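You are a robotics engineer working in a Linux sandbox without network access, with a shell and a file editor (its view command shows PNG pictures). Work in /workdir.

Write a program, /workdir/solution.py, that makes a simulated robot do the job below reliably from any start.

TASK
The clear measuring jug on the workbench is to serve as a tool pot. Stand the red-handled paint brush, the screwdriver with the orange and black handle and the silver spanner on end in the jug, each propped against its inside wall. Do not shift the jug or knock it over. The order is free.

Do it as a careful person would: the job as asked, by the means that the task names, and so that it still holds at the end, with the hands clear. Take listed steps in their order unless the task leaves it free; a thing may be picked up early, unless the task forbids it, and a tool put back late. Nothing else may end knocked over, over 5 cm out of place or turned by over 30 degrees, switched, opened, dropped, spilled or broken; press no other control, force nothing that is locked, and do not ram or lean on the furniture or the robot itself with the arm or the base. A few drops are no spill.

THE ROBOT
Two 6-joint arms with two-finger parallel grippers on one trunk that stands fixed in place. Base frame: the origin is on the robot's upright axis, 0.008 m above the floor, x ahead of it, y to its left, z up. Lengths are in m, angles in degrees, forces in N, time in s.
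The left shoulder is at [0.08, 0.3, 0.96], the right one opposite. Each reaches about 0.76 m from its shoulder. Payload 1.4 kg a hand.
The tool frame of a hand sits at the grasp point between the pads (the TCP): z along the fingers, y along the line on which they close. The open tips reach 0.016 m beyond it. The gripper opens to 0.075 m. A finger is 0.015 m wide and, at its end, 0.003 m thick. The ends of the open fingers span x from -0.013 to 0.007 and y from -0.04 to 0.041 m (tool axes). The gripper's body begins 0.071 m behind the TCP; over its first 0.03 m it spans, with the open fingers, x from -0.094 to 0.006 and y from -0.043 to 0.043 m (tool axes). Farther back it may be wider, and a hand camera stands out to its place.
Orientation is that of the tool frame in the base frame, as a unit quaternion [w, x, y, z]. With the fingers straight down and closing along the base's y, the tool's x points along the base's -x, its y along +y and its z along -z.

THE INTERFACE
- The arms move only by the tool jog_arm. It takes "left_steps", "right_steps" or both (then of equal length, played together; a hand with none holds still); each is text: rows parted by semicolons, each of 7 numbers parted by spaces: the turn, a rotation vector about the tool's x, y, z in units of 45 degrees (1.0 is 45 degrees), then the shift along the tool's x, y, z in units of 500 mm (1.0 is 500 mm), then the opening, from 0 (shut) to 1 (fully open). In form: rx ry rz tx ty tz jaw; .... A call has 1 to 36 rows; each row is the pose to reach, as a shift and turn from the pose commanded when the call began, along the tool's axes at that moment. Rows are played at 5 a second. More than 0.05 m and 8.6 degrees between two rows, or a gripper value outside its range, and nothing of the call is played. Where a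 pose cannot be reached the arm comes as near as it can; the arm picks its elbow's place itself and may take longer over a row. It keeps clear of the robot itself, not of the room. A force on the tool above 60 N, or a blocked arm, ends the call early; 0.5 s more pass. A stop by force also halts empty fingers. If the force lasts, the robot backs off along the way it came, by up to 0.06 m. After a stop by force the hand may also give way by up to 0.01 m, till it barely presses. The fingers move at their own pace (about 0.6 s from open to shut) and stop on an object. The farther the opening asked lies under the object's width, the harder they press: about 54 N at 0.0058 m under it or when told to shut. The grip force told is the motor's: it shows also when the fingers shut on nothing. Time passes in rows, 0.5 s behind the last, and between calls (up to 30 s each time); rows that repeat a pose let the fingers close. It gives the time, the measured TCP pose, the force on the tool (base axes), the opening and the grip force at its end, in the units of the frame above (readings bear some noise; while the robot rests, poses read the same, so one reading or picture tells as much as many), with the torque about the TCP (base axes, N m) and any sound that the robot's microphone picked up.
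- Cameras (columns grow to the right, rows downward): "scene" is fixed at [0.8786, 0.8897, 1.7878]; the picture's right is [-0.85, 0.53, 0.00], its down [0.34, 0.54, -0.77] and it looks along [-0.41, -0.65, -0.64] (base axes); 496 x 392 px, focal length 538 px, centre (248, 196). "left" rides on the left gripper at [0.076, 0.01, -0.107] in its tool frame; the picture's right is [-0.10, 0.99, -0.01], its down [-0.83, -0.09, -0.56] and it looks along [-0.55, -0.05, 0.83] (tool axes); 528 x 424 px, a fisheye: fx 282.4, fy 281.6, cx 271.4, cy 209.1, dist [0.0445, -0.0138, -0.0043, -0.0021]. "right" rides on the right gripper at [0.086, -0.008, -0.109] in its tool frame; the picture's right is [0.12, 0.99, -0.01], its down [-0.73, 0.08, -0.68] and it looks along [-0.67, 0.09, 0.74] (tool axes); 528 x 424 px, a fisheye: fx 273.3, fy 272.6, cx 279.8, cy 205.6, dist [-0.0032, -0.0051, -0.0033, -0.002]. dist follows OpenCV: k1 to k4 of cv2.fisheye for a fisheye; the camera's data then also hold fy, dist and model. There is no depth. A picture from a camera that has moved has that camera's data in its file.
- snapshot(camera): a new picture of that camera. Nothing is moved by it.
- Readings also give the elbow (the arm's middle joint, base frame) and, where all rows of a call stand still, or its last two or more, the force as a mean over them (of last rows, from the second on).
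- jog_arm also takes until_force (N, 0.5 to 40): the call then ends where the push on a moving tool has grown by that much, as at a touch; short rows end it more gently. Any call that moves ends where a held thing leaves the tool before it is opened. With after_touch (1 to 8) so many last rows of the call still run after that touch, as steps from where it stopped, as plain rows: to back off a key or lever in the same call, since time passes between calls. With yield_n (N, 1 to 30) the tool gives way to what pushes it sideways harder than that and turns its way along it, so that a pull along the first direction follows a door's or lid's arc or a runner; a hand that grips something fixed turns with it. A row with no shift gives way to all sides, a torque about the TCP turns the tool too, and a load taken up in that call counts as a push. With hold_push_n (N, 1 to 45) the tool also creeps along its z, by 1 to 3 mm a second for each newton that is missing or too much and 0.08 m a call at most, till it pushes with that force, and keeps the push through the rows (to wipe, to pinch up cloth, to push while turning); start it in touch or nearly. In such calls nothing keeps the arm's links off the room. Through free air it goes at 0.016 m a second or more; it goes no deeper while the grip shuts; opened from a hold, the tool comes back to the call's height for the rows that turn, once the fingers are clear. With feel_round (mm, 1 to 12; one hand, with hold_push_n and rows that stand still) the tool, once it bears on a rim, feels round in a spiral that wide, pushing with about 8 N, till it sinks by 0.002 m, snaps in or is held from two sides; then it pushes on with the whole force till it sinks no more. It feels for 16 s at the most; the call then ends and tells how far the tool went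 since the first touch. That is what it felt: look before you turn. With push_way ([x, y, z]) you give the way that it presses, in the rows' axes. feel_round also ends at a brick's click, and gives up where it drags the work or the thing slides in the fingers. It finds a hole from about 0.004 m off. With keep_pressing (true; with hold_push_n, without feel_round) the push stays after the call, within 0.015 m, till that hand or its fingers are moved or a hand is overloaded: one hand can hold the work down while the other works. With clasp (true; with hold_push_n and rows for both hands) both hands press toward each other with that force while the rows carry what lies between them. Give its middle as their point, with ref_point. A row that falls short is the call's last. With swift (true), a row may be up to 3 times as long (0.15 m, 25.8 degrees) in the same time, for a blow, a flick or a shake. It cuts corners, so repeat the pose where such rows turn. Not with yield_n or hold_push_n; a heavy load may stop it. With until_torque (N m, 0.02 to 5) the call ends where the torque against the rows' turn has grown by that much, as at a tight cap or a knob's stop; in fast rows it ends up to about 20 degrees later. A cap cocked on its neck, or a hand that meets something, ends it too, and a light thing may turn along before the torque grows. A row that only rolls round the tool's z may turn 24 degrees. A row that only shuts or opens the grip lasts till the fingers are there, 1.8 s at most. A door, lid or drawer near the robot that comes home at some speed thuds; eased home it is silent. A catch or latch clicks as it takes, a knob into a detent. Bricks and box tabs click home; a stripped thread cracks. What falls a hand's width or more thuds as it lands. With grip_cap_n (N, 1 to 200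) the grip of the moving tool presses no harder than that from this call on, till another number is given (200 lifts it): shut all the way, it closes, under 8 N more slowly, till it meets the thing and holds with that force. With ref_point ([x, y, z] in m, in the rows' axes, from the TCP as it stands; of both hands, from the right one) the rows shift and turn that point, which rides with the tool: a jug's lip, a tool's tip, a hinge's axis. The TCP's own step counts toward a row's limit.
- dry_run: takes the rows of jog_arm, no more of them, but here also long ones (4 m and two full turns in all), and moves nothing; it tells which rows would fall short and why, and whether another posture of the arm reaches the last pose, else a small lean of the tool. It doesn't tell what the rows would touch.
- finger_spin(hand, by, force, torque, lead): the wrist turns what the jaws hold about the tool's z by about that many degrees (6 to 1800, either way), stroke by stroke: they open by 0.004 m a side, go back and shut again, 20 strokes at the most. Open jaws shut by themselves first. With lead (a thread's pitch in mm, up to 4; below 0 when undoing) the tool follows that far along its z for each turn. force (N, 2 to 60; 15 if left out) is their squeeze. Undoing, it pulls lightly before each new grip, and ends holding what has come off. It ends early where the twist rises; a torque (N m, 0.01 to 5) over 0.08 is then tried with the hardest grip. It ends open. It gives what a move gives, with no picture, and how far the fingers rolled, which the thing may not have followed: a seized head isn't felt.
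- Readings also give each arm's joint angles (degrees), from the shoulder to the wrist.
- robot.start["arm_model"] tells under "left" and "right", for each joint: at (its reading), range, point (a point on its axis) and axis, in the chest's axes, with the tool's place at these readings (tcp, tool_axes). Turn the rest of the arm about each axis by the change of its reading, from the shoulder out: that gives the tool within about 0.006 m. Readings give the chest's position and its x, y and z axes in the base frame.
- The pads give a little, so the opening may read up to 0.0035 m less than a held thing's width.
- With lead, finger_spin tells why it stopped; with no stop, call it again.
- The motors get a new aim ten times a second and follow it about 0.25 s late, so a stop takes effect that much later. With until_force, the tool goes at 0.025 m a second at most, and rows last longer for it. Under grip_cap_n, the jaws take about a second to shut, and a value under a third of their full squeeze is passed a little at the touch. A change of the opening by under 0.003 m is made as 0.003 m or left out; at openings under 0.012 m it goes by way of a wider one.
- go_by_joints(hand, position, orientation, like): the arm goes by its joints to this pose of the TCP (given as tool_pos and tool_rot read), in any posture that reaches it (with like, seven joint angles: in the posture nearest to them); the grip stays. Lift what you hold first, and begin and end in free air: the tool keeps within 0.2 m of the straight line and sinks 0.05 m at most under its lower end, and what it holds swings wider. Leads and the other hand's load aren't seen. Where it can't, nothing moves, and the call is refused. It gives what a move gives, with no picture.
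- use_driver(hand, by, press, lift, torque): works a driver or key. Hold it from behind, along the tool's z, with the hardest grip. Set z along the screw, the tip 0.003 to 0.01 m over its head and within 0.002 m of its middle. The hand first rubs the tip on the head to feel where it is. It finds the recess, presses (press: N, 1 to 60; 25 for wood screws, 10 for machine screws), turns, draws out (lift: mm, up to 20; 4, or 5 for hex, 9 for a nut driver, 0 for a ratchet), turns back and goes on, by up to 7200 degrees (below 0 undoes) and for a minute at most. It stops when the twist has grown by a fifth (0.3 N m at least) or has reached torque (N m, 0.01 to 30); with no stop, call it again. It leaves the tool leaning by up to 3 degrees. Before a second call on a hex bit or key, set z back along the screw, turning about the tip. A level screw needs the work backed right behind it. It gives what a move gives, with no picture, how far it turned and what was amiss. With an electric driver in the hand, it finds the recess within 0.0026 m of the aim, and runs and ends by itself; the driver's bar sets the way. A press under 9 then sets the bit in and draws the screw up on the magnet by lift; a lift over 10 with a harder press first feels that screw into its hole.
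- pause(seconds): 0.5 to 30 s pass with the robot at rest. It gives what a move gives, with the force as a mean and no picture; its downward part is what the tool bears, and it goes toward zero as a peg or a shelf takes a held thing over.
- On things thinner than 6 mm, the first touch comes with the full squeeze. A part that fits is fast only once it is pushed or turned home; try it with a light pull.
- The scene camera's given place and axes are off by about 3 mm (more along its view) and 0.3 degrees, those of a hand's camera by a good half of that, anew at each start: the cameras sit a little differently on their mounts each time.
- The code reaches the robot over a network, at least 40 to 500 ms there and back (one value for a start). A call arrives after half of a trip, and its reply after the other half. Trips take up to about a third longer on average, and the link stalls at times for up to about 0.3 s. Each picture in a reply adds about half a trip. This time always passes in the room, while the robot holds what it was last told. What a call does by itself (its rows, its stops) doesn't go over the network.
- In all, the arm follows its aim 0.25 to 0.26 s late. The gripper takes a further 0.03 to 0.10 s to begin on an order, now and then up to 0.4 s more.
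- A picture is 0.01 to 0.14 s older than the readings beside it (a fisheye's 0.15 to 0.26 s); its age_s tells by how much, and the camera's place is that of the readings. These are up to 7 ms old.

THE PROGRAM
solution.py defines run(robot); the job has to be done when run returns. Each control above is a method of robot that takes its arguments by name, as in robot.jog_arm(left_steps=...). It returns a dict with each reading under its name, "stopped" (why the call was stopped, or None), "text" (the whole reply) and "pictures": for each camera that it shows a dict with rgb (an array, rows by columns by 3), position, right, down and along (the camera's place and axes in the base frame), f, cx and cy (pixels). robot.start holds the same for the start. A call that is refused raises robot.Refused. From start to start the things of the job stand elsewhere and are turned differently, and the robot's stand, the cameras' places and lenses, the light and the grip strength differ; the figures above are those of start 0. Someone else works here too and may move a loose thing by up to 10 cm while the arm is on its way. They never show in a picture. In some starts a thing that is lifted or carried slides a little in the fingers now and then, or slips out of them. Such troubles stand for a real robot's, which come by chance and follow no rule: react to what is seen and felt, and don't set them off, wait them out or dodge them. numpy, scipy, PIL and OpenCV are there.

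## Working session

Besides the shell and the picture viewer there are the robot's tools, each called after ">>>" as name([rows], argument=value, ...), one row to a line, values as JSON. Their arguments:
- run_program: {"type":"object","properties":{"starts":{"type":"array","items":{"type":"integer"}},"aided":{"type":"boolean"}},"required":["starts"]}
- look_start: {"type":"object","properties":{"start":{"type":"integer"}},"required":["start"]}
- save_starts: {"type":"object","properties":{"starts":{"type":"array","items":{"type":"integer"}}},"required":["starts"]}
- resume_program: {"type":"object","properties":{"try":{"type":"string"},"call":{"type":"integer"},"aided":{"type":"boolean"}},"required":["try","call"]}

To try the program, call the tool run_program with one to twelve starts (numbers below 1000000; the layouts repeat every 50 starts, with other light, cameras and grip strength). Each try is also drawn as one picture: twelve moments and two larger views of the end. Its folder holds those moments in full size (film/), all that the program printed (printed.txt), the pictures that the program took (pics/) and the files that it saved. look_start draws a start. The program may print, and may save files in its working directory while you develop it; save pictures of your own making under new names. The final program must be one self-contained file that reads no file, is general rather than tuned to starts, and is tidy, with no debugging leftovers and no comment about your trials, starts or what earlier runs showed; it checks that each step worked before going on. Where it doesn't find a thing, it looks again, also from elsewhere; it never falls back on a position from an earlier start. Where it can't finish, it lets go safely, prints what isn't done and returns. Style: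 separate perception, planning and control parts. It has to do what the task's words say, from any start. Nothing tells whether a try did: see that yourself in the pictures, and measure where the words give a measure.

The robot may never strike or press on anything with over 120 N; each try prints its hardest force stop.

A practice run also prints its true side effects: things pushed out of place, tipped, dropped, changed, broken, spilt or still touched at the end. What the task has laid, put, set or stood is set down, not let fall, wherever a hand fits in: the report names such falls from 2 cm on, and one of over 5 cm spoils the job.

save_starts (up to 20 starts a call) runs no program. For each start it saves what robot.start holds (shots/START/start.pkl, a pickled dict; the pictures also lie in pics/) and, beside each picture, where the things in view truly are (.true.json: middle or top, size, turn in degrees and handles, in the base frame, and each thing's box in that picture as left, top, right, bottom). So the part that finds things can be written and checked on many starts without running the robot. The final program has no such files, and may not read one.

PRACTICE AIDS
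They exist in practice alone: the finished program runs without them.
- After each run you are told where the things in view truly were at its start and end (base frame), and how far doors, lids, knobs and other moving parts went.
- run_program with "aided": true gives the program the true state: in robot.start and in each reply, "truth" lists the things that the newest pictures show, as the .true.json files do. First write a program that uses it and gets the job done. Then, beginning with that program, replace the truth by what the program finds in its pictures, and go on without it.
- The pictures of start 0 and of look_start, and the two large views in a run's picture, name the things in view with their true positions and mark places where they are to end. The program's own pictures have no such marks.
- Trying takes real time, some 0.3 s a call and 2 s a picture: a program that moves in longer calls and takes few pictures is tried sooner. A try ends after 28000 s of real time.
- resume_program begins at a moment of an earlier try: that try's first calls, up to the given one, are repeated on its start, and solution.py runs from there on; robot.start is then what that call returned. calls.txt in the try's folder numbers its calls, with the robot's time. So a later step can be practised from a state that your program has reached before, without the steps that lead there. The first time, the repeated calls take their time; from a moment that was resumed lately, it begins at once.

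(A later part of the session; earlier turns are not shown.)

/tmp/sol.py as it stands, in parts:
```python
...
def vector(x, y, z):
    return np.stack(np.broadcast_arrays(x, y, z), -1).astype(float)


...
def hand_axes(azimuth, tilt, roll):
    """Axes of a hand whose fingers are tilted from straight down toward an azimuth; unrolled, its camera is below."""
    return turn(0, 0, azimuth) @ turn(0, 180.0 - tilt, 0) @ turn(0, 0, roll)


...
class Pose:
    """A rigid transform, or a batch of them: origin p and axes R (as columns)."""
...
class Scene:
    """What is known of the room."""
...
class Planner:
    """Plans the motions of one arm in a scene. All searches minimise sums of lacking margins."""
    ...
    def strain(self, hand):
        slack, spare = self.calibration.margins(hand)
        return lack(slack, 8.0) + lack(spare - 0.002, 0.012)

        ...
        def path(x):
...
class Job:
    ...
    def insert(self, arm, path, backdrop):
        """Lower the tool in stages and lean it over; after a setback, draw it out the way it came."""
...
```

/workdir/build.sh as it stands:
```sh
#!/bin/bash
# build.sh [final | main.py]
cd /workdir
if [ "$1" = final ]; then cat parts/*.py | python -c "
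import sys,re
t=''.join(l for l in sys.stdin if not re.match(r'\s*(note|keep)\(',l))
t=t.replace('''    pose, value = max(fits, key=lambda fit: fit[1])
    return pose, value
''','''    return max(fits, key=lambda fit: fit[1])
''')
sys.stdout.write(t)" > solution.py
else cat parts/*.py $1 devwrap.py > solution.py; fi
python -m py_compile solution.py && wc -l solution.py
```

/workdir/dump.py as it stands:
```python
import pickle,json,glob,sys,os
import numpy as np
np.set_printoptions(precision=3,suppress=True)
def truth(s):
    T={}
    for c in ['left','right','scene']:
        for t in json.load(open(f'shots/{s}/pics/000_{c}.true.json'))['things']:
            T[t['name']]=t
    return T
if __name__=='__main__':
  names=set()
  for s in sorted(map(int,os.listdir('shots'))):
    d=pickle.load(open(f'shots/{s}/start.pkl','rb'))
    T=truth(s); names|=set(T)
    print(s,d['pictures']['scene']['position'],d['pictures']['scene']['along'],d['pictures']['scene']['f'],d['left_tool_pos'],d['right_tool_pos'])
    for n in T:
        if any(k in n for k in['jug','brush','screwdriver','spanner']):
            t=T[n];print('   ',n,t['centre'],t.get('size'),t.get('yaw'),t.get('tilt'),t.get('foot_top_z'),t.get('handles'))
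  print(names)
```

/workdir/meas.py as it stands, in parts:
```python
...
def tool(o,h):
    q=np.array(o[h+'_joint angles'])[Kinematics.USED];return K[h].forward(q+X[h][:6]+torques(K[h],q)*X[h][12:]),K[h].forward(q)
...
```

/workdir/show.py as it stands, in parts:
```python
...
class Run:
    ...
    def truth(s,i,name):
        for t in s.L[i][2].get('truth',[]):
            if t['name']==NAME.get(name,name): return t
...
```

>>> run_program(starts=[40,41,42,43,44])

```text
start 40: the program ran to its end; ended at 448 s after 274 calls; force stops 0; side effects: none; picture: runs/025_start40/film.png
truly, at the start (base frame, m): paint brush middle [0.533, -0.218, 0.86], turned -108.0 degrees; measuring jug middle [0.509, 0.028, 0.924], turned 69.0 degrees; cross screwdriver middle [0.398, -0.255, 0.867], turned -113.0 degrees; spanner middle [0.573, 0.26, 0.855], turned -139.0 degrees; pine block middle [0.602, -0.442, 0.873], turned -124.0 degrees; thick screw middle [0.658, 0.248, 0.855], turned 64.0 degrees; steel plate middle [0.662, -0.226, 0.855], turned -99.0 degrees; thick screw middle [0.696, 0.314, 0.855], turned -75.0 degrees; right workbench drawer middle [0.646, -0.223, 0.711], slid to 0.0 (shut 0.0, open 0.515); thick screw middle [0.741, 0.252, 0.855], turned -63.0 degrees; middle workbench drawer middle [0.701, 0.237, 0.711], slid to 0.0 (shut 0.0, open 0.515); right started screw middle [0.739, 0.424, 0.908], slid to 0.0 (shut 0.0, open 0.022); wire brush middle [0.766, -0.373, 0.871], turned -113.0 degrees; middle started screw middle [0.747, 0.493, 0.908], slid to 0.0 (shut 0.0, open 0.022); bench battery charger middle [0.759, 0.109, 0.876], turned -89.0 degrees; bench charger plug middle [0.752, -0.067, 0.858], turned -88.0 degrees
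truly, at the end (base frame, m): paint brush middle [0.496, -0.03, 0.962], turned 81.0 degrees; measuring jug middle [0.508, 0.028, 0.924], turned 69.0 degrees; cross screwdriver middle [0.505, 0.02, 0.946], turned -161.0 degrees; spanner middle [0.476, 0.043, 0.94], turned -53.0 degrees; steel plate middle [0.662, -0.226, 0.855], turned -99.0 degrees; sanding block middle [0.697, -0.004, 0.866], turned 3.0 degrees; thick screw middle [0.658, 0.248, 0.855], turned 64.0 degrees; pine block middle [0.602, -0.442, 0.873], turned -124.0 degrees; bench charger plug middle [0.752, -0.067, 0.858], turned -88.0 degrees
truly, parts that move: right workbench drawer slides from 0 (shut) to 515 (open) mm: 0 at the start, 0 to 0 on the way, 0 at the end; middle workbench drawer slides from 0 (shut) to 515 (open) mm: 0 at the start, 0 to 0 on the way, 0 at the end; right started screw slides from 0 (shut) to 22 (open) mm: 0 at the start, 0 to 0 on the way, 0 at the end; middle started screw slides from 0 (shut) to 22 (open) mm: 0 at the start, 0 to 0 on the way, 0 at the end; driver chuck turns from 0 (shut) to 360 (open) degrees: 0 at the start, 0 to 0 on the way, 0 at the end; driver trigger slides from 0 (shut) to 7 (open) mm: -0 at the start, -0 to -0 on the way, -0 at the end; left started screw slides from 0 (shut) to 22 (open) mm: 0 at the start, 0 to 0 on the way, 0 at the end; driver pack gauge button slides from 0 (shut) to 2 (open) mm: -0 at the start, -0 to -0 on the way, -0 at the end
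All three tools stand in the jug

start 41: the program ran to its end; ended at 473 s after 347 calls; force stops 0; side effects: none; picture: runs/025_start41/film.png
truly, at the start (base frame, m): paint brush middle [0.532, -0.173, 0.877], turned 96.0 degrees; measuring jug middle [0.497, 0.019, 0.941], turned 4.0 degrees; cross screwdriver middle [0.458, -0.244, 0.884], turned -88.0 degrees; spanner middle [0.452, 0.214, 0.872], turned 59.0 degrees; thick screw middle [0.56, 0.302, 0.871], turned -47.0 degrees; thick screw middle [0.604, 0.369, 0.871], turned -105.0 degrees; thick screw middle [0.655, 0.253, 0.871], turned 26.0 degrees; middle workbench drawer middle [0.614, 0.278, 0.728], slid to 0.0 (shut 0.0, open 0.515); steel plate middle [0.676, -0.227, 0.872], turned -80.0 degrees; pine block middle [0.668, -0.413, 0.89], turned -90.0 degrees; right started screw middle [0.616, 0.469, 0.925], slid to 0.0 (shut 0.0, open 0.022); right workbench drawer middle [0.646, -0.184, 0.728], slid to 0.0 (shut 0.0, open 0.515); driver chuck middle [0.637, 0.347, 1.058], turned to 0.0 degrees (shut 0.0, open 360.0); bench battery charger middle [0.695, 0.164, 0.893], turned -78.0 degrees; sanding block middle [0.666, 0.046, 0.883], turned 4.0 degrees; driver battery pack middle [0.72, 0.321, 0.888], turned 72.0 degrees
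truly, at the end (base frame, m): paint brush middle [0.469, -0.02, 0.979], turned 69.0 degrees; measuring jug middle [0.497, 0.019, 0.941], turned 4.0 degrees; cross screwdriver middle [0.503, 0.03, 0.97], turned 175.0 degrees; spanner middle [0.458, 0.051, 0.958], turned -70.0 degrees; bench charger plug middle [0.672, -0.03, 0.875], turned -98.0 degrees; steel plate middle [0.676, -0.227, 0.872], turned -80.0 degrees; thick screw middle [0.56, 0.302, 0.871], turned -47.0 degrees; sanding block middle [0.666, 0.046, 0.883], turned 4.0 degrees; driver chuck middle [0.637, 0.347, 1.058], turned to 0.0 degrees (shut 0.0, open 360.0); thick screw middle [0.655, 0.253, 0.871], turned 26.0 degrees; bench battery charger middle [0.695, 0.164, 0.893], turned -78.0 degrees
truly, parts that move: middle workbench drawer slides from 0 (shut) to 515 (open) mm: 0 at the start, 0 to 0 on the way, 0 at the end; right started screw slides from 0 (shut) to 22 (open) mm: 0 at the start, 0 to 0 on the way, 0 at the end; right workbench drawer slides from 0 (shut) to 515 (open) mm: 0 at the start, 0 to 0 on the way, 0 at the end; driver chuck turns from 0 (shut) to 360 (open) degrees: 0 at the start, 0 to 0 on the way, 0 at the end; driver trigger slides from 0 (shut) to 7 (open) mm: -0 at the start, -0 to -0 on the way, -0 at the end; middle started screw slides from 0 (shut) to 22 (open) mm: 0 at the start, 0 to 0 on the way, 0 at the end; left started screw slides from 0 (shut) to 22 (open) mm: 0 at the start, 0 to 0 on the way, 0 at the end; driver pack gauge button slides from 0 (shut) to 2 (open) mm: -0 at the start, -0 to -0 on the way, -0 at the end
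screwdriver: the right arm was stopped (stopped in row 11 (right hand): the held thing left the tool; the commanded pose is now the measured one)
screwdriver: the right arm was stopped (stopped in row 10 (right hand): the held thing left the tool; the commanded pose is now the measured one)
spanner: the left arm was stopped (stopped in row 8 (left hand): the held thing left the tool; the commanded pose is now the measured one)
All three tools stand in the jug

start 42: the program ran to its end; ended at 361 s after 235 calls; force stops 0; side effects: none; picture: runs/025_start42/film.png
truly, at the start (base frame, m): paint brush middle [0.53, -0.267, 0.862], turned 127.0 degrees; measuring jug middle [0.457, 0.078, 0.926], turned 34.0 degrees; cross screwdriver middle [0.408, -0.209, 0.869], turned -94.0 degrees; spanner middle [0.412, 0.229, 0.857], turned 179.0 degrees; thick screw middle [0.619, 0.368, 0.856], turned 14.0 degrees; pine block middle [0.686, -0.311, 0.875], turned -73.0 degrees; bench battery charger middle [0.682, 0.224, 0.878], turned -78.0 degrees; steel plate middle [0.63, -0.11, 0.857], turned -81.0 degrees; sanding block middle [0.63, 0.102, 0.868], turned 6.0 degrees; right started screw middle [0.604, 0.529, 0.91], slid to 0.0 (shut 0.0, open 0.022); middle started screw middle [0.599, 0.599, 0.91], slid to 0.0 (shut 0.0, open 0.022); driver chuck middle [0.702, 0.435, 1.043], turned to 0.0 degrees (shut 0.0, open 360.0); bench charger plug middle [0.658, 0.016, 0.86], turned -92.0 degrees; driver battery pack middle [0.78, 0.397, 0.873], turned 64.0 degrees; driver trigger middle [0.763, 0.405, 0.999], slid to -0.0 (shut 0.0, open 0.007); wire brush middle [0.793, -0.237, 0.873], turned -59.0 degrees
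truly, at the end (base frame, m): paint brush middle [0.441, 0.026, 0.965], turned 83.0 degrees; measuring jug middle [0.456, 0.077, 0.926], turned 34.0 degrees; cross screwdriver middle [0.446, 0.071, 0.947], turned -164.0 degrees; spanner middle [0.422, 0.099, 0.941], turned -60.0 degrees; steel plate middle [0.63, -0.11, 0.857], turned -81.0 degrees; thick screw middle [0.558, 0.337, 0.856], turned 11.0 degrees; bench charger plug middle [0.658, 0.016, 0.86], turned -92.0 degrees; sanding block middle [0.63, 0.102, 0.868], turned 6.0 degrees; thick screw middle [0.538, 0.392, 0.856], turned -62.0 degrees
truly, parts that move: right started screw slides from 0 (shut) to 22 (open) mm: 0 at the start, 0 to 0 on the way, 0 at the end; middle started screw slides from 0 (shut) to 22 (open) mm: 0 at the start, 0 to 0 on the way, 0 at the end; driver chuck turns from 0 (shut) to 360 (open) degrees: 0 at the start, 0 to 0 on the way, 0 at the end; driver trigger slides from 0 (shut) to 7 (open) mm: -0 at the start, -0 to -0 on the way, -0 at the end; left started screw slides from 0 (shut) to 22 (open) mm: 0 at the start, 0 to 0 on the way, 0 at the end; driver pack gauge button slides from 0 (shut) to 2 (open) mm: -0 at the start, -0 to -0 on the way, -0 at the end; bench grinder switch turns from -7 (shut) to 7 (open) degrees: -7 at the start, -7 to -7 on the way, -7 at the end; bench grinder wheels turns from 0 (shut) to 180 (open) degrees: 0 at the start, 0 to 0 on the way, 0 at the end
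All three tools stand in the jug

start 43: the program ran to its end; ended at 444 s after 272 calls; force stops 0; side effects: none; picture: runs/025_start43/film.png
truly, at the start (base frame, m): paint brush middle [0.641, -0.141, 0.868], turned -74.0 degrees; measuring jug middle [0.585, 0.106, 0.932], turned 27.0 degrees; cross screwdriver middle [0.52, -0.229, 0.875], turned -90.0 degrees; spanner middle [0.712, 0.237, 0.864], turned -163.0 degrees; thick screw middle [0.768, 0.317, 0.863], turned -6.0 degrees; pine block middle [0.786, -0.286, 0.882], turned -101.0 degrees; thick screw middle [0.778, 0.413, 0.863], turned 2.0 degrees; sanding block middle [0.795, 0.114, 0.875], turned 2.0 degrees
truly, at the end (base frame, m): paint brush middle [0.551, 0.065, 0.97], turned 59.0 degrees; measuring jug middle [0.585, 0.106, 0.932], turned 27.0 degrees; cross screwdriver middle [0.599, 0.095, 0.964], turned -168.0 degrees; spanner middle [0.712, 0.237, 0.864], turned -163.0 degrees; steel plate middle [0.822, -0.091, 0.864], turned -94.0 degrees; sanding block middle [0.795, 0.114, 0.875], turned 2.0 degrees; pine block middle [0.786, -0.286, 0.882], turned -101.0 degrees; thick screw middle [0.768, 0.317, 0.863], turned -6.0 degrees
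truly, parts that move: driver chuck turns from 0 (shut) to 360 (open) degrees: 0 at the start, 0 to 0 on the way, 0 at the end; right started screw slides from 0 (shut) to 22 (open) mm: 0 at the start, 0 to 0 on the way, 0 at the end; driver trigger slides from 0 (shut) to 7 (open) mm: -0 at the start, -0 to -0 on the way, -0 at the end; right workbench drawer slides from 0 (shut) to 515 (open) mm: 0 at the start, 0 to 0 on the way, 0 at the end; driver pack gauge button slides from 0 (shut) to 2 (open) mm: -0 at the start, -0 to -0 on the way, -0 at the end; bench grinder switch turns from -7 (shut) to 7 (open) degrees: -7 at the start, -7 to -7 on the way, -7 at the end; bench grinder wheels turns from 0 (shut) to 180 (open) degrees: 0 at the start, 0 to 0 on the way, 0 at the end
screwdriver: the right arm was stopped (stopped in row 6 (right hand): the held thing left the tool; the commanded pose is now the measured one)
paint brush: the right arm was stopped (stopped in row 7 (right hand): the held thing left the tool; the commanded pose is now the measured one)
paint brush: the right arm was stopped (stopped in row 10 (right hand): the held thing left the tool; the commanded pose is now the measured one)
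spanner: no hand can get at it
spanner: no hand can get at it
spanner: no hand can get at it
spanner: no hand can get at it
spanner: no hand can get at it
spanner: no hand can get at it
spanner: no hand can get at it
spanner: no hand can get at it
spanner: no hand can get at it
Not standing in the jug: spanner

start 44: the program ran to its end; ended at 469 s after 268 calls; force stops 0; side effects: none; picture: runs/025_start44/film.png
truly, at the start (base frame, m): paint brush middle [0.535, -0.345, 0.864], turned 113.0 degrees; measuring jug middle [0.501, 0.036, 0.928], turned 96.0 degrees; cross screwdriver middle [0.409, -0.232, 0.871], turned 84.0 degrees; spanner middle [0.5, 0.211, 0.86], turned -160.0 degrees; thick screw middle [0.636, 0.27, 0.859], turned -93.0 degrees; thick screw middle [0.645, 0.18, 0.859], turned 7.0 degrees; right started screw middle [0.71, 0.422, 0.913], slid to 0.0 (shut 0.0, open 0.022); thick screw middle [0.733, 0.25, 0.859], turned -61.0 degrees; middle workbench drawer middle [0.685, 0.233, 0.716], slid to 0.0 (shut 0.0, open 0.515); middle started screw middle [0.713, 0.492, 0.913], slid to 0.0 (shut 0.0, open 0.022); steel plate middle [0.693, -0.215, 0.86], turned -81.0 degrees; pine block middle [0.69, -0.411, 0.878], turned -96.0 degrees; bench battery charger middle [0.753, 0.11, 0.881], turned -85.0 degrees; right workbench drawer middle [0.665, -0.23, 0.716], slid to 0.0 (shut 0.0, open 0.515); driver chuck middle [0.77, 0.264, 1.046], turned to 0.0 degrees (shut 0.0, open 360.0); left started screw middle [0.716, 0.562, 0.913], slid to 0.0 (shut 0.0, open 0.022)
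truly, at the end (base frame, m): paint brush middle [0.487, -0.016, 0.966], turned 66.0 degrees; measuring jug middle [0.501, 0.036, 0.928], turned 96.0 degrees; cross screwdriver middle [0.508, 0.022, 0.949], turned 180.0 degrees; spanner middle [0.485, 0.058, 0.945], turned -69.0 degrees; steel plate middle [0.693, -0.215, 0.86], turned -81.0 degrees; bench charger plug middle [0.706, -0.066, 0.863], turned -98.0 degrees; thick screw middle [0.645, 0.18, 0.859], turned 7.0 degrees; sanding block middle [0.711, -0.004, 0.871], turned -3.0 degrees; thick screw middle [0.636, 0.27, 0.859], turned -93.0 degrees; pine block middle [0.69, -0.411, 0.878], turned -96.0 degrees
truly, parts that move: right started screw slides from 0 (shut) to 22 (open) mm: 0 at the start, 0 to 0 on the way, 0 at the end; middle workbench drawer slides from 0 (shut) to 515 (open) mm: 0 at the start, 0 to 0 on the way, 0 at the end; middle started screw slides from 0 (shut) to 22 (open) mm: 0 at the start, 0 to 0 on the way, 0 at the end; right workbench drawer slides from 0 (shut) to 515 (open) mm: 0 at the start, 0 to 0 on the way, 0 at the end; driver chuck turns from 0 (shut) to 360 (open) degrees: 0 at the start, 0 to 0 on the way, 0 at the end; left started screw slides from 0 (shut) to 22 (open) mm: 0 at the start, 0 to 0 on the way, 0 at the end; driver trigger slides from 0 (shut) to 7 (open) mm: -0 at the start, -0 to -0 on the way, -0 at the end; driver pack gauge button slides from 0 (shut) to 2 (open) mm: -0 at the start, -0 to -0 on the way, -0 at the end
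All three tools stand in the jug
```

View /workdir/runs/025_start43/film.png

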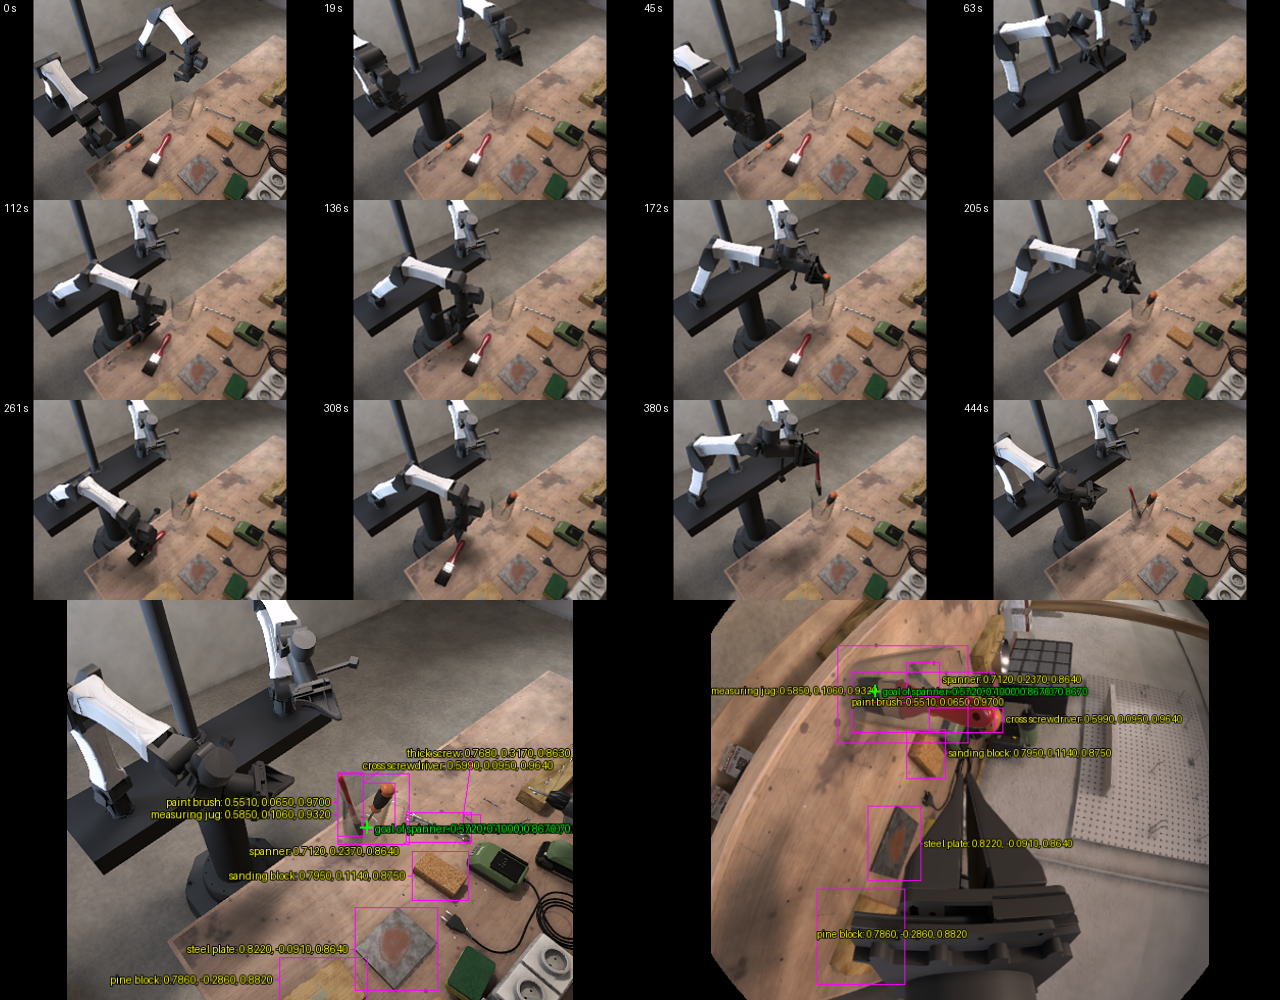

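```bash
cd /workdir && cp solution.py final_v6.py && cat devwrap.py | head -80; cat t_rk2.py; cat t_pl.py; cat t_lay.py; sed -n 1,70p show.py
```

```text
_run = run


def run(robot):
    import pickle, time, io, contextlib, traceback
    log = [("start", {}, robot.start)]

    class Recorder:
        start, Refused = robot.start, robot.Refused

        def __getattr__(self, name):
            def call(**kw):
                out = getattr(robot, name)(**kw)
                log.append((name, kw, out))
                return out
            return call
    notes = open("notes.txt", "w")
    np.set_printoptions(precision=4, suppress=True, linewidth=200)
    globals()["note"] = lambda *a: print("[%d]" % (len(log) - 1), *a, file=notes, flush=True)
    kept = []
    globals()["keep"] = lambda *a: kept.append((len(log) - 1, *a))
    _look = Arm.look

    def look(self):
        view = _look(self)
        view.call = self.call = len(log) - 1
        return view
    Arm.look = look
    t = time.process_time()
    try:
        _run(Recorder())
    finally:
        note("cpu", time.process_time() - t)
        pickle.dump(log, open("log.pkl", "wb"))
        pickle.dump(kept, open("kept.pkl", "wb"))
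from tl import *
R=Run(glob.glob('runs/'+sys.argv[1])[0]);F,T=frame(R)
a,b=int(sys.argv[2]),int(sys.argv[3])
for i in range(a,b):
    n,kw,o=R.L[i]
    if n=='jog_arm' and 'left_steps' in kw:
        w,*xyz=o['left_tool_rot'];h=R.C['left'].true_pose(Pose(o['left_tool_pos'],Rotation.from_quat([*xyz,w]).as_matrix()))
        g=o['left_grip_width'];tips=h.apply([[.007,s*g/2,.016] for s in(-1,1)])-R.z*UP
        t=R.truth(i,'spanner')
        print(i,(1000*tips).round().astype(int).tolist(),'z',h.R[:,2].round(2),o['left_ft_force'],t and ((1000*F.apply(t['centre'])[:2]).round(),t['yaw']))
from show import *
R=Run('runs/009_start5');ims=[]
for i in (16,18,48,len(R.L)-1):
    v=R.view(i);im=big(v)
    for x,z,c in((.16,.89,(255,0,0)),(.2,.89,(0,255,0)),(.16,.92,(0,255,255)),(.12,.89,(255,255,0))): dots(im,v,vector(x,np.arange(-.4,.41,.02),z),c,3)
    ims.append(im)
mont(ims,'pics/a.png',4,.45)
# planner over all known layouts, from truth, with and without displaced tools
from t_plan import *
from dump import truth
from multiprocessing import Pool
s=survey(SURVEYS[0])
for c in s.C.values(): c.adopt(np.eye(16)[3]*float(sys.argv[1]))
class FB:
    def __init__(s,z,x0): s.height=z;s.x0=x0
    def inside(s,p): return p[...,0]-s.x0
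    def room(s,p): return np.ones(p.shape[:-1])
def one(a):
    n,move=a;T=truth(n);j=T['measuring jug'];z=j['foot_top_z'][0];rng=np.random.default_rng(n+move*100)
    jug=Jug([*(np.array(j['centre'])-.014*level(j['yaw']))[:2],z],j['yaw']);ly={}
    for t in TOOLS:
        if NAME[t.name] not in T: continue
        e=T[NAME[t.name]];ly[t]=t.lying(*e['centre'][:2],e['yaw'],z)
    sc=Scene(FB(z,min(p.apply(t.balls[:,:3])[:,0].min() for t,p in ly.items())-.03),jug,ly);res=[]
    for tool in list(ly):
        if move:
            while True:
                p=sc.lying[tool].shifted(rng.uniform(.05,.1)*level(rng.uniform(0,360)));P=p.apply(tool.balls[:,:3])
                if (sc.distance(P,tool)-tool.balls[:,3]).min()>.012 and np.hypot(*(P-jug.base)[:,:2].T).min()>.05 and sc.bench.inside(P).min()>0: sc.lying[tool]=p;break
        pls=[Planner(s.C[h],sc) for h in HANDS];out=[];p0=sc.lying[tool]
        for k in range(5):
            pls.sort(key=lambda pl:np.linalg.norm(pl.pivot-sc.lying[tool].p));cs=[]
            for f,pl in [(f,pl) for f in (Planner.plan_take,Planner.plan_shift,Planner.plan_rake) for pl in pls]:
                c,p=f(pl,tool);cs.append(c)
                if c<pl.WORKABLE: out.append('%s%s%s %.2f'%(type(p).__name__,'1' if isinstance(p,Rake) and abs(p.grip.R[2,1])>.05 else '','' if pl is pls[0] else '*',c));break
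            else: out.append('FAIL %s'%np.round(cs,1));break
            if isinstance(p,Take): break
            sc.lying[tool]=p.goal if isinstance(p,Shift) else sc.lying[tool].shifted(p.pull*(1-.008/np.linalg.norm(p.pull)))
        del sc.lying[tool]
        c2,path=pl.plan_stand(Load(tool,(p.grip if isinstance(p,Take) else grip_pose(tool,tool.hold,12,0)).inverse()));sc.standing[tool]=path[-1]
        if (not move and(any('Rake' in o for o in out) or c>.3)) or 'FAIL' in out[-1] or c2>.4 or len(out)>3: res.append('%d/%d %s %s yaw %d %s stand %.2f'%(n,move,tool.name,p0.p[:2],azimuth_of(p0.R[:,0]),out,c2))
    return res
if __name__=='__main__':
    for r in Pool(2).map(one,[(n,m) for m in eval(sys.argv[2]) for n in range(40)]):
        for l in r: print(l)
# show.py run calls [scale]: overlays of kept fits on their pictures
from off import *
class Run:
    def __init__(s,run):
        s.run=run;s.L=L=pickle.load(open(run+'/log.pkl','rb'));s.K=pickle.load(open(run+'/kept.pkl','rb'));s.C=cals(L[0][2])
        k=[k for k in s.K if k[1]=='cal'][-1];s.z=k[2];s.W=dict(zip(HANDS,k[4]))
        for c,v in zip(s.C.values(),k[3]):
            c.adopt(np.r_[v,0,0,0][:16])
            if len(v)==13: c.shift=np.zeros(3)
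        s.jug=Jug([k for k in s.K if k[1]=='jug'][-1][2])
    def view(s,i):
        c=s.L[i][1]['camera'];last=[o for n,_,o in s.L[:i] if n!='snapshot'][-1]
        v=View(s.L[i][2]['pictures'][c],s.C[c],last[c+'_grip_width']);v.colour-=s.W[c];v.call=i;v.side=c;return v
    def truth(s,i,name):
        for t in s.L[i][2].get('truth',[]):
            if t['name']==NAME.get(name,name): return t
TOOL={t.name:t for t in TOOLS}
def big(v): return cv2.resize(v.rgb,None,fx=2,fy=2,interpolation=cv2.INTER_CUBIC)
def dots(im,v,P,c=(0,255,255),r=2):
    for p in v.project(P).reshape(-1,2): cv2.circle(im,tuple((p*2+.5).round().astype(int).tolist()),r,c,-1)
def overlay(v,tool,pose,text='',im=None,jug=None):
    im=big(v) if im is None else im
    if tool: dots(im,v,tool.outline(pose[None],v.pose.p)[0,::2].mean(1))
    if jug:
        for h in (0,.145): dots(im,v,jug.base+h*UP+Jug.radius(h)*level(np.arange(0,360,15.)),(0,255,0))
    cv2.putText(im,text,(10,40),0,1.3,(255,255,0),2);return im
if __name__=='__main__':
    R=Run(glob.glob('runs/'+sys.argv[1])[-1]);ims=[];calls=eval(sys.argv[2]);done=set()
    for c in calls:
        for k in R.K:
            if k[1]=='fit' and k[0]==c and len(k[6])<5:
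                for i in k[6]: ims.append(overlay(R.view(i),TOOL[k[2]],Pose(k[3],k[4]),'%d %s %.2f'%(i,k[2],k[5]),jug=R.jug));done.add(c)
        if c not in done and R.L[c][0]=='snapshot': ims.append(overlay(R.view(c),None,None,str(c),jug=R.jug))
    mont(ims,'pics/a.png',4,float(sys.argv[3]) if len(sys.argv)>3 else .45)
```

```bash
cd /workdir && ls -la final_v6.py solution.py && ./build.sh && cat t_plan.py | head -40 && cat off.py | head -60
```

```text
-rw-r--r-- 1 agent agent 86170 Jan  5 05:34 final_v6.py
-rw-r--r-- 1 agent agent 86170 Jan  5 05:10 solution.py
1736 solution.py
from off import *
def scene_of(s):
    f=s.run+'/scene.pkl'
    if not os.path.exists(f):
        b=find_jug(s.V,s.z)[0];pickle.dump((b,find_handle(b,s.V),[find_lying(t,s.V,s.z)[0] for t in TOOLS]),open(f,'wb'))
    b,h,P=pickle.load(open(f,'rb'));tools=dict(zip(TOOLS,P))
    known=lambda p:np.min([t.distance(q,p+t.height*UP)-.012-t.height for t,q in tools.items()]+[np.linalg.norm(p-b,axis=-1)-.08],0)
    return Scene(Bench(s.V,s.z,known),Jug(b,h),tools)
if __name__=='__main__':
  ims=[]
  for r in SURVEYS:
    s=survey(r);sc=scene_of(s);B=sc.bench
    im=np.dstack([(B._room<0)*200,(B._inside>0)*70,(B._inside>0)*70]).astype(np.uint8)
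    def draw(pts,col):
        for p in pts: cv2.circle(im,tuple(((p[:2]-B.low)/.0025).round().astype(int)[::-1].tolist()),1,col,-1)
    draw(sc.jug.base+.058*level(np.arange(0,360,10.)),(255,255,255))
    for tool in TOOLS:
        pl=Planner(s.C['left' if tool is SPANNER else 'right'],sc);t0=time.time();out=[]
        draw(sc.lying[tool].apply(tool.balls[:,:3]),(255,255,0))
        for k in range(4):
            for f in (pl.plan_take,pl.plan_shift,pl.plan_rake):
                c,p=f(tool);out.append('%s %.2f'%(type(p).__name__,c))
                if c<pl.WORKABLE: break
            else: out.append('FAIL');break
            if isinstance(p,Take): break
            sc.lying[tool]=p.goal if isinstance(p,Shift) else sc.lying[tool].shifted(p.pull*(1-.008/np.linalg.norm(p.pull)))
            draw(sc.lying[tool].apply(tool.balls[:,:3]),(0,255,0) if isinstance(p,Shift) else (80,120,255))
        len(out)>1 and print(r,tool.name,out,'%.1fs'%(time.time()-t0));t0=time.time()
        del sc.lying[tool];c,path=pl.plan_stand(Load(tool,(p.grip if isinstance(p,Take) else grip_pose(tool,tool.hold,12,0)).inverse()))
        sc.standing[tool]=path[-1]
    ims.append(im[::-1,::-1].copy())
  mont(ims,'pics/c.png',4,.7)
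# offline helpers: load recorded surveys (runs/006_start*) as calibrated views
import glob,pickle,os,sys,time,types
_m=types.ModuleType('sol');sys.modules['sol']=_m
_src=''.join(open(f).read() for f in sorted(glob.glob('/workdir/parts/*.py')));open('/tmp/sol.py','w').write(_src)
exec(compile(_src,'/tmp/sol.py','exec'),_m.__dict__)
_m.note=lambda *a:None;_m.keep=lambda *a:None
globals().update({k:v for k,v in _m.__dict__.items() if not k.startswith('__')});sol=_m
from mont import mont
HANDS=('left','right')
np.set_printoptions(precision=3,suppress=True,linewidth=170)
SURVEYS=sorted(glob.glob('runs/006_*'),key=lambda r:int(r.split('start')[1]))
def cals(st):
    chest=Pose(st['chest position'],np.transpose(st['chest axes']));C={}
    for h in HANDS:
        k=Kinematics(st['arm_model'][h],chest);q=st[h+'_tool_rot']
        rest=Pose(st[h+'_tool_pos'],Rotation.from_quat([*q[1:],q[0]]).as_matrix());C[h]=Calibration(k,rest,rest.inverse()@camera_pose(st['pictures'][h]))
    return C
def survey(run,redo=False,n=14):
    L=pickle.load(open(run+'/log.pkl','rb'));st=L[0][2];C=cals(st);V=[];last=st;T={};S=None
    for i,(name,kw,o) in enumerate(L):
        for t in o.get('truth',[]): T.setdefault(t['name'],t)
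        if name=='snapshot':
            c=kw['camera']
            if c=='scene': S=View(o['pictures'][c])
            else: V.append(View(o['pictures'][c],C[c],last[c+'_grip_width']));V[-1].side=c;V[-1].call=i
        elif 'time' in o: last=o
    if not T:
        from dump import truth
        s=int(run.split('start')[1])%50
        if s<40: T=truth(s)
    f=run+'/cal.pkl'
    if redo or not os.path.exists(f):
        z=calibrate(V[:n],list(C.values()));pickle.dump((z,[c.values for c in C.values()]),open(f,'wb'))
    z,vals=pickle.load(open(f,'rb'))
    for c,v in zip(C.values(),vals):
        c.adopt(np.r_[v,0,0,0][:16])
        if len(v)==13: c.shift=np.zeros(3)
    for v in V: v.relocate()
    if redo or not os.path.exists(run+'/wood.pkl'): pickle.dump({h:wood_colour([v for v in V[:n] if v.side==h],z) for h in HANDS},open(run+'/wood.pkl','wb'))
    W=pickle.load(open(run+'/wood.pkl','rb'))
    for v in V: v.colour-=W[v.side]
    return types.SimpleNamespace(V=V,C=C,z=z,T=T,S=S,L=L,run=run,W=W)
NAME={'paint brush':'paint brush','screwdriver':'cross screwdriver','spanner':'spanner'}
```

>>> run_program(starts=[43], aided=true)

```text
start 43: the program ran to its end; ended at 435 s after 257 calls; force stops 0; side effects: none; picture: runs/026_start43/film.png
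truly, at the start (base frame, m): paint brush middle [0.641, -0.141, 0.868], turned -74.0 degrees; measuring jug middle [0.585, 0.106, 0.932], turned 27.0 degrees; cross screwdriver middle [0.52, -0.229, 0.875], turned -90.0 degrees; spanner middle [0.712, 0.237, 0.864], turned -163.0 degrees; thick screw middle [0.768, 0.317, 0.863], turned -6.0 degrees; pine block middle [0.786, -0.286, 0.882], turned -101.0 degrees; thick screw middle [0.778, 0.413, 0.863], turned 2.0 degrees; sanding block middle [0.795, 0.114, 0.875], turned 2.0 degrees
truly, at the end (base frame, m): paint brush middle [0.542, 0.071, 0.968], turned 45.0 degrees; measuring jug middle [0.586, 0.104, 0.932], turned 30.0 degrees; cross screwdriver middle [0.6, 0.087, 0.964], turned 176.0 degrees; spanner middle [0.712, 0.237, 0.864], turned -163.0 degrees; steel plate middle [0.822, -0.091, 0.864], turned -94.0 degrees; sanding block middle [0.795, 0.114, 0.875], turned 2.0 degrees; pine block middle [0.786, -0.286, 0.882], turned -101.0 degrees; thick screw middle [0.768, 0.317, 0.863], turned -6.0 degrees
truly, parts that move: driver chuck turns from 0 (shut) to 360 (open) degrees: 0 at the start, 0 to 0 on the way, 0 at the end; right started screw slides from 0 (shut) to 22 (open) mm: 0 at the start, 0 to 0 on the way, 0 at the end; driver trigger slides from 0 (shut) to 7 (open) mm: -0 at the start, -0 to -0 on the way, -0 at the end; right workbench drawer slides from 0 (shut) to 515 (open) mm: 0 at the start, 0 to 0 on the way, 0 at the end; driver pack gauge button slides from 0 (shut) to 2 (open) mm: -0 at the start, -0 to -0 on the way, -0 at the end; bench grinder switch turns from -7 (shut) to 7 (open) degrees: -7 at the start, -7 to -7 on the way, -7 at the end; bench grinder wheels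 turns from 0 (shut) to 180 (open) degrees: 0 at the start, 0 to 0 on the way, 0 at the end
paint brush: the right arm was stopped (stopped in row 4 (right hand): the held thing left the tool; the commanded pose is now the measured one)
spanner: no hand can get at it
spanner: no hand can get at it
spanner: no hand can get at it
spanner: no hand can get at it
spanner: no hand can get at it
spanner: no hand can get at it
spanner: no hand can get at it
spanner: no hand can get at it
spanner: no hand can get at it
Not standing in the jug: spanner
```

```bash
cd /workdir && grep -E 'find |plan |rake' runs/026_start43/notes.txt | head -24; cat > t_far.py <<'EOF'
# reach of the Shift grasp for a radial tool
from show import *
R=Run('runs/026_start43');c=R.C['left'];k=c.kinematics
print('points',k.points,'wrist',k.wrist,'tool',k.tool.p,'low',k.low,'high',k.high,'z',R.z)
class FB:
    def __init__(s,z,x0): s.height=z;s.x0=x0
    def inside(s,p): return p[...,0]-s.x0
    def room(s,p): return np.ones(p.shape[:-1])
pl=Planner(c,Scene(FB(R.z,.45),R.jug,{}))
for tilt in range(0,71,5):
    r=np.arange(.4,.9,.002);h=Pose(vector(r,.3,R.z+.012),hand_axes(0,tilt,0))
    ok=pl.strain(h)<.3
    print(tilt,r[ok].min() if ok.any() else None,r[ok].max() if ok.any() else None)
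EOF
python t_far.py; python - <<'EOF'
import sys; sys.path.insert(0,'/workdir')
from dump import truth
import numpy as np
rows=[]
for n in range(40):
    T=truth(n)
    for k in ('paint brush','cross screwdriver','spanner'):
        if k in T:
            c=T[k]['centre'];rows.append((round(float(np.hypot(c[0]-.06,abs(c[1])-.3)),3),n,k,c[:2],T[k]['yaw']))
for r in sorted(rows)[-14:]: print(r)
EOF
```

```text
[48] find screwdriver [ 0.5191 -0.2279  0.8702] -92.4 [ 0.87  0.27 -0.03  0.07]
[48] find paint brush [ 0.6406 -0.1399  0.8632] -74.0 [0.88 0.04 0.03 0.  ]
[48] find spanner [0.7104 0.2345 0.8592] -164.0 [0.68 0.5  0.14 0.09 0.19 0.16 0.04 0.03]
[50] plan right Take 0.43
[50] plan left Take 4.35
[50] plan right Shift 0.01
[77] plan right Take 0.0
[126] plan right Take 10.83
[126] plan left Take 16.33
[126] plan right Shift 3.42
[126] plan left Shift 11.02
[126] rake 0.0 [ 0.009  0.046 45.512  0.084] -0.18 0.01
[126] rake -90.0 [ 0.01   0.061 47.436  0.082] -0.23 0.022
[126] rake 90.0 [ 0.01   0.064 48.552  0.082] -0.25 0.024
[126] plan right Rake 0.18
[126] rake 0.0 [-0.007  0.021 80.497  0.19 ] -65.61 0.0
[126] rake -90.0 [ 0.003  0.021 82.954  0.105] -10.95 0.0
[126] rake 90.0 [-0.008  0.021 88.223  0.217] -87.19 0.0
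[126] plan left Rake 10.95
[143] find paint brush [ 0.578  -0.1493  0.8632] -86.2 [ 0.82 -0.01  0.01  0.09 -0.02]
[144] plan right Take 3.76
[144] plan left Take 7.87
[144] plan right Shift 0.08
[144] plan left Shift 10.07
points [[0.06  0.3   0.919]
 [0.08  0.3   0.96 ]
 [0.08  0.3   1.224]
 [0.325 0.3   1.284]
 [0.365 0.3   1.21 ]
 [0.325 0.3   1.175]] wrist [0.325 0.3   1.21 ] tool [0.281 0.3   1.044] low [-148.  -88.    2.  -88.   12. -118.] high [173. 118. 175.  88. 168. 118.] z 0.8546716800868639
0 0.4 0.5220000000000001
5 0.4 0.5420000000000001
10 0.4 0.5640000000000002
15 0.4 0.5840000000000002
20 0.4 0.6060000000000002
25 0.4 0.6300000000000002
30 0.4 0.6520000000000002
35 0.4 0.6740000000000003
40 0.4 0.6940000000000003
45 0.4 0.7160000000000003
50 0.4 0.7340000000000003
55 0.4 0.7540000000000003
60 0.4 0.7700000000000004
65 0.4 0.7840000000000004
70 0.4 0.7980000000000004
(0.541, 24, 'paint brush', [0.598, -0.244], -90.0)
(0.545, 28, 'paint brush', [0.601, -0.236], -83.0)
(0.548, 1, 'paint brush', [0.59, -0.159], -100.0)
(0.551, 22, 'paint brush', [0.587, -0.14], 91.0)
(0.551, 30, 'paint brush', [0.58, -0.117], -103.0)
(0.551, 36, 'spanner', [0.583, 0.127], -74.0)
(0.557, 29, 'paint brush', [0.615, -0.249], -92.0)
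(0.576, 26, 'paint brush', [0.608, -0.123], 86.0)
(0.58, 27, 'paint brush', [0.639, -0.272], 83.0)
(0.583, 27, 'spanner', [0.639, 0.23], -113.0)
(0.596, 21, 'spanner', [0.656, 0.284], -78.0)
(0.616, 21, 'paint brush', [0.664, -0.179], -82.0)
(0.625, 39, 'paint brush', [0.669, -0.158], 123.0)
(0.628, 3, 'paint brush', [0.683, -0.218], 93.0)
```

```bash
cd /workdir && grep -E 'find |plan |rake' runs/026_start43/notes.txt | tail -12; cat parts/60_plan.py | sed -n 95,205p
```

```text
[257] plan left Take 123.17
[257] plan right Take 670.22
[257] plan left Shift 2.92
[257] plan right Shift 70.17
[257] rake 0.0 [ 0.023  0.038 71.053  0.101] -58.4 0.01
[257] rake -90.0 [ 0.017  0.045 79.745  0.086] -112.69 0.0
[257] rake 90.0 [ 0.005  0.043 80.47   0.046] -33.55 0.0
[257] plan left Rake 33.55
[257] rake 0.0 [ 0.008  0.032 85.967  0.118] -637.48 0.0
[257] rake -90.0 [ 0.011  0.032 84.26   0.111] -405.83 0.0
[257] rake 90.0 [ 0.014  0.028 84.091  0.12 ] -881.59 0.0
[257] plan right Rake 405.83

    def grip_cost(self, hand, opening, tool):
        """Cost of a grasp; a finger at the bench's edge should be the higher one, or it would shut on the edge."""
        tips = hand.apply([[0.0, side * opening / 2, FINGER_TIP] for side in (-1, 1)])
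        hooked = ramp(self.scene.bench.inside(tips), 0.02, 0.008) * ramp(tips[..., 2] - tips[..., ::-1, 2], 0.003, 0.0)
        return self.hand_cost(hand, opening, tool) + 0.5 * hooked.max(-1)

    def bed_cost(self, tool, pose):
        """Cost of leaving a tool lying in a pose."""
        centres, radii, bench = pose.apply(tool.balls[:, :3]), tool.balls[:, 3], self.scene.bench
        return (lack(np.min(self.scene.distance(centres, tool) - radii, -1), 0.03)
                + 0.5 * lack(np.min(bench.room(centres) - radii, -1), 0.025)
                + lack(bench.inside(pose.apply([tool.balance, 0.0, 0.0])) - 0.03, 0.05)
                + 0.3 * lack(bench.inside(centres).min(-1), 0.04))

    def take_cost(self, tool, pose, tilt, squint):
        grip = grip_pose(tool, tool.hold, tilt, squint)
        return (self.grip_cost(pose @ grip, self.opening_for(tool, tool.hold), tool)
                + 0.3 * ((tilt - 12.0) / 14.0) ** 4 + 0.3 * (squint / tool.squint) ** 4
                + 0.02 * ((tilt - 12.0) / 14.0) ** 2 + 0.02 * (squint / tool.squint) ** 2)

    @staticmethod
    def opening_for(tool, station):
        return 2.0 * tool.section(station)[0] + 0.028

    def plan_take(self, tool):
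        """A grasp near the head from which the tool can be stood up."""
        pose = self.scene.lying[tool]
        x, value = climb(lambda x: -self.take_cost(tool, pose, *x.T), [12.0, 0.0], [10.0, tool.squint], 6, 60)
        return -value, Take(grip_pose(tool, tool.hold, *x), self.opening_for(tool, tool.hold))

    def plan_shift(self, tool):
        """A grasp at the waist, and a place to lay the tool where it can then be taken by its head."""
        pose = self.scene.lying[tool]
        yaw, outward = azimuth_of(pose.R[:, 0]), azimuth_of(pose.p - self.pivot)
        opening = self.opening_for(tool, np.linspace(*tool.waist)).max()

        def unpack(x, flip):
            return (grip_pose(tool, np.clip(x[..., 7], *tool.waist), x[..., 0], x[..., 1], flip),
                    tool.lying(x[..., 2], x[..., 3], x[..., 4], self.scene.bench.height))

        def cost(x, flip):
            grip, goal = unpack(x, flip)
            return (self.grip_cost(pose @ grip, opening, tool) + self.hand_cost(goal @ grip, opening, tool)
                    + self.bed_cost(tool, goal) + 1.5 * self.take_cost(tool, goal, x[:, 5], x[:, 6])
                    + 0.2 * (x[:, 0] / 45.0) ** 4 + 0.1 * (x[:, 1] / tool.squint) ** 4
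                    + 2.0 * np.sum((goal.p - pose.p) ** 2, 1) + 0.03 * ((x[:, 7] - tool.balance) / 0.04) ** 2)

        plans = []
        for flip in (0.0, 180.0):
            if abs(wrap(yaw + flip - outward)) > 50.0:
                for heading in (outward - 85.0, outward + 85.0):
                    start = [15.0, 0.0, *(self.pivot + 0.47 * level(outward))[:2], heading, 12.0, 0.0, tool.balance]
                    x, value = climb(lambda x: -cost(x, flip), start, [15, 5, 0.04, 0.05, 20, 6, 4, 0.025], 12, 120)
                    grip, goal = unpack(x, flip)
                    plans.append((-value, Shift(grip, opening, goal)))
        return min(plans, key=lambda plan: plan[0])

    def plan_rake(self, tool):
        """A place behind the tool for both open fingers, or for one, and the pull that brings it toward the arm."""
        pose, opening = self.scene.lying[tool], 0.07
        away = 90.0 * np.sign(pose.R[:, 1] @ (pose.p - self.pivot))
        inward = -pose.R @ level(away)
        needed = np.clip(np.linalg.norm((pose.p - self.pivot)[:2]) - 0.48, 0.04, 0.2)

        def grip(x, roll):
            tip = [0.0, -np.sign(roll) * (opening / 2 + 0.003), FINGER_TIP] if roll else [FINGER_FRONT, 0.0, FINGER_TIP]
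            spot = vector(x[..., 0], np.sign(away) * x[..., 1], -tool.height)
            return Pose(spot, hand_axes(away, x[..., 2], roll)) @ Pose(np.negative(tip))

        def cost(x, roll):
            hand, pull = pose @ grip(x, roll), x[:, 3:] * inward
            return (self.hand_cost(hand, opening, None, 0.008) + lack(x[:, 1], 0.015)
                    + np.max([self.hand_cost(hand.shifted(share * pull), opening, tool)
                              + self.bed_cost(tool, pose.shifted(share * pull)) for share in (0.4, 0.7, 1.0)], 0)
                    + 0.2 * ((x[:, 0] - tool.balance) / (0.004 if roll else 0.02)) ** 2 + 0.15 * bool(roll)
                    + 10.0 * x[:, 1] ** 2 + 0.4 * (x[:, 3] / needed - 1.0) ** 2 + lack(x[:, 3] - 0.02, 0.02))

        def run_up(hand):
            """How far the fingers go before they meet the tool."""
            ways, balls = np.arange(0.0, 0.06, 0.002), hand_balls(opening, self.calibration.mount)
            gaps = tool.distance(pose, hand.shifted(np.outer(ways, inward)).apply(balls[:, :3])) - balls[:, 3]
            return ways[np.maximum(gaps.min(1), 0.0).argmin()]

        plans = []
        for roll in (0.0, -90.0, 90.0):
            x, value = climb(lambda x: -cost(x, roll), [tool.balance, 0.04, 35.0, needed], [0.005, 0.01, 10.0, 0.03])
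            plans.append((-value, Rake(grip(x, roll), opening, (x[3] + run_up(pose @ grip(x, roll))) * inward)))
            note("rake", roll, x.round(3), round(value, 2), run_up(pose @ grip(x, roll)))
        return min(plans, key=lambda plan: plan[0])

    def plan_rest(self, load):
        """A free place on the bench to lay a held tool down."""
        tool = load.tool
        grip, opening = grip_pose(tool, load.station, 12.0, 0.0), self.opening_for(tool, load.station)

        def cost(x):
            goal = tool.lying(*x.T, self.scene.bench.height)
            return self.hand_cost(goal @ grip, opening, None) + self.bed_cost(tool, goal)

        starts = [[*(self.pivot + 0.45 * level(0.0))[:2], yaw] for yaw in range(0, 360, 30)]
        x = climb(lambda x: -cost(x), starts, [0.05, 0.06, 20.0])[0]
        return Shift(grip, opening, tool.lying(*x, self.scene.bench.height))

    def plan_stand(self, load):
        """Nine tool poses from above the jug's mouth down to its floor, and four over to its wall."""
        tool, jug, grip = load.tool, self.scene.jug, load.seat.inverse()
        width, thick = tool.section(tool.foot - Jug.HEIGHT)
        held = 2.0 * tool.section(load.station)[0]
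        down, over = np.linspace(0.0, 1.0, 9)[:, None], np.linspace(0.25, 1.0, 4)[:, None]
```

```bash
cd /workdir && cat dump.py; nproc; free -m
```

```text
import pickle,json,glob,sys,os
import numpy as np
np.set_printoptions(precision=3,suppress=True)
def truth(s):
    T={}
    for c in ['left','right','scene']:
        for t in json.load(open(f'shots/{s}/pics/000_{c}.true.json'))['things']:
            T[t['name']]=t
    return T
if __name__=='__main__':
  names=set()
  for s in sorted(map(int,os.listdir('shots'))):
    d=pickle.load(open(f'shots/{s}/start.pkl','rb'))
    T=truth(s); names|=set(T)
    print(s,d['pictures']['scene']['position'],d['pictures']['scene']['along'],d['pictures']['scene']['f'],d['left_tool_pos'],d['right_tool_pos'])
    for n in T:
        if any(k in n for k in['jug','brush','screwdriver','spanner']):
            t=T[n];print('   ',n,t['centre'],t.get('size'),t.get('yaw'),t.get('tilt'),t.get('foot_top_z'),t.get('handles'))
  print(names)
2
               total        used        free      shared  buff/cache   available
Mem:            3983         374        3442          13         406        3609
Swap:              0           0           0
```

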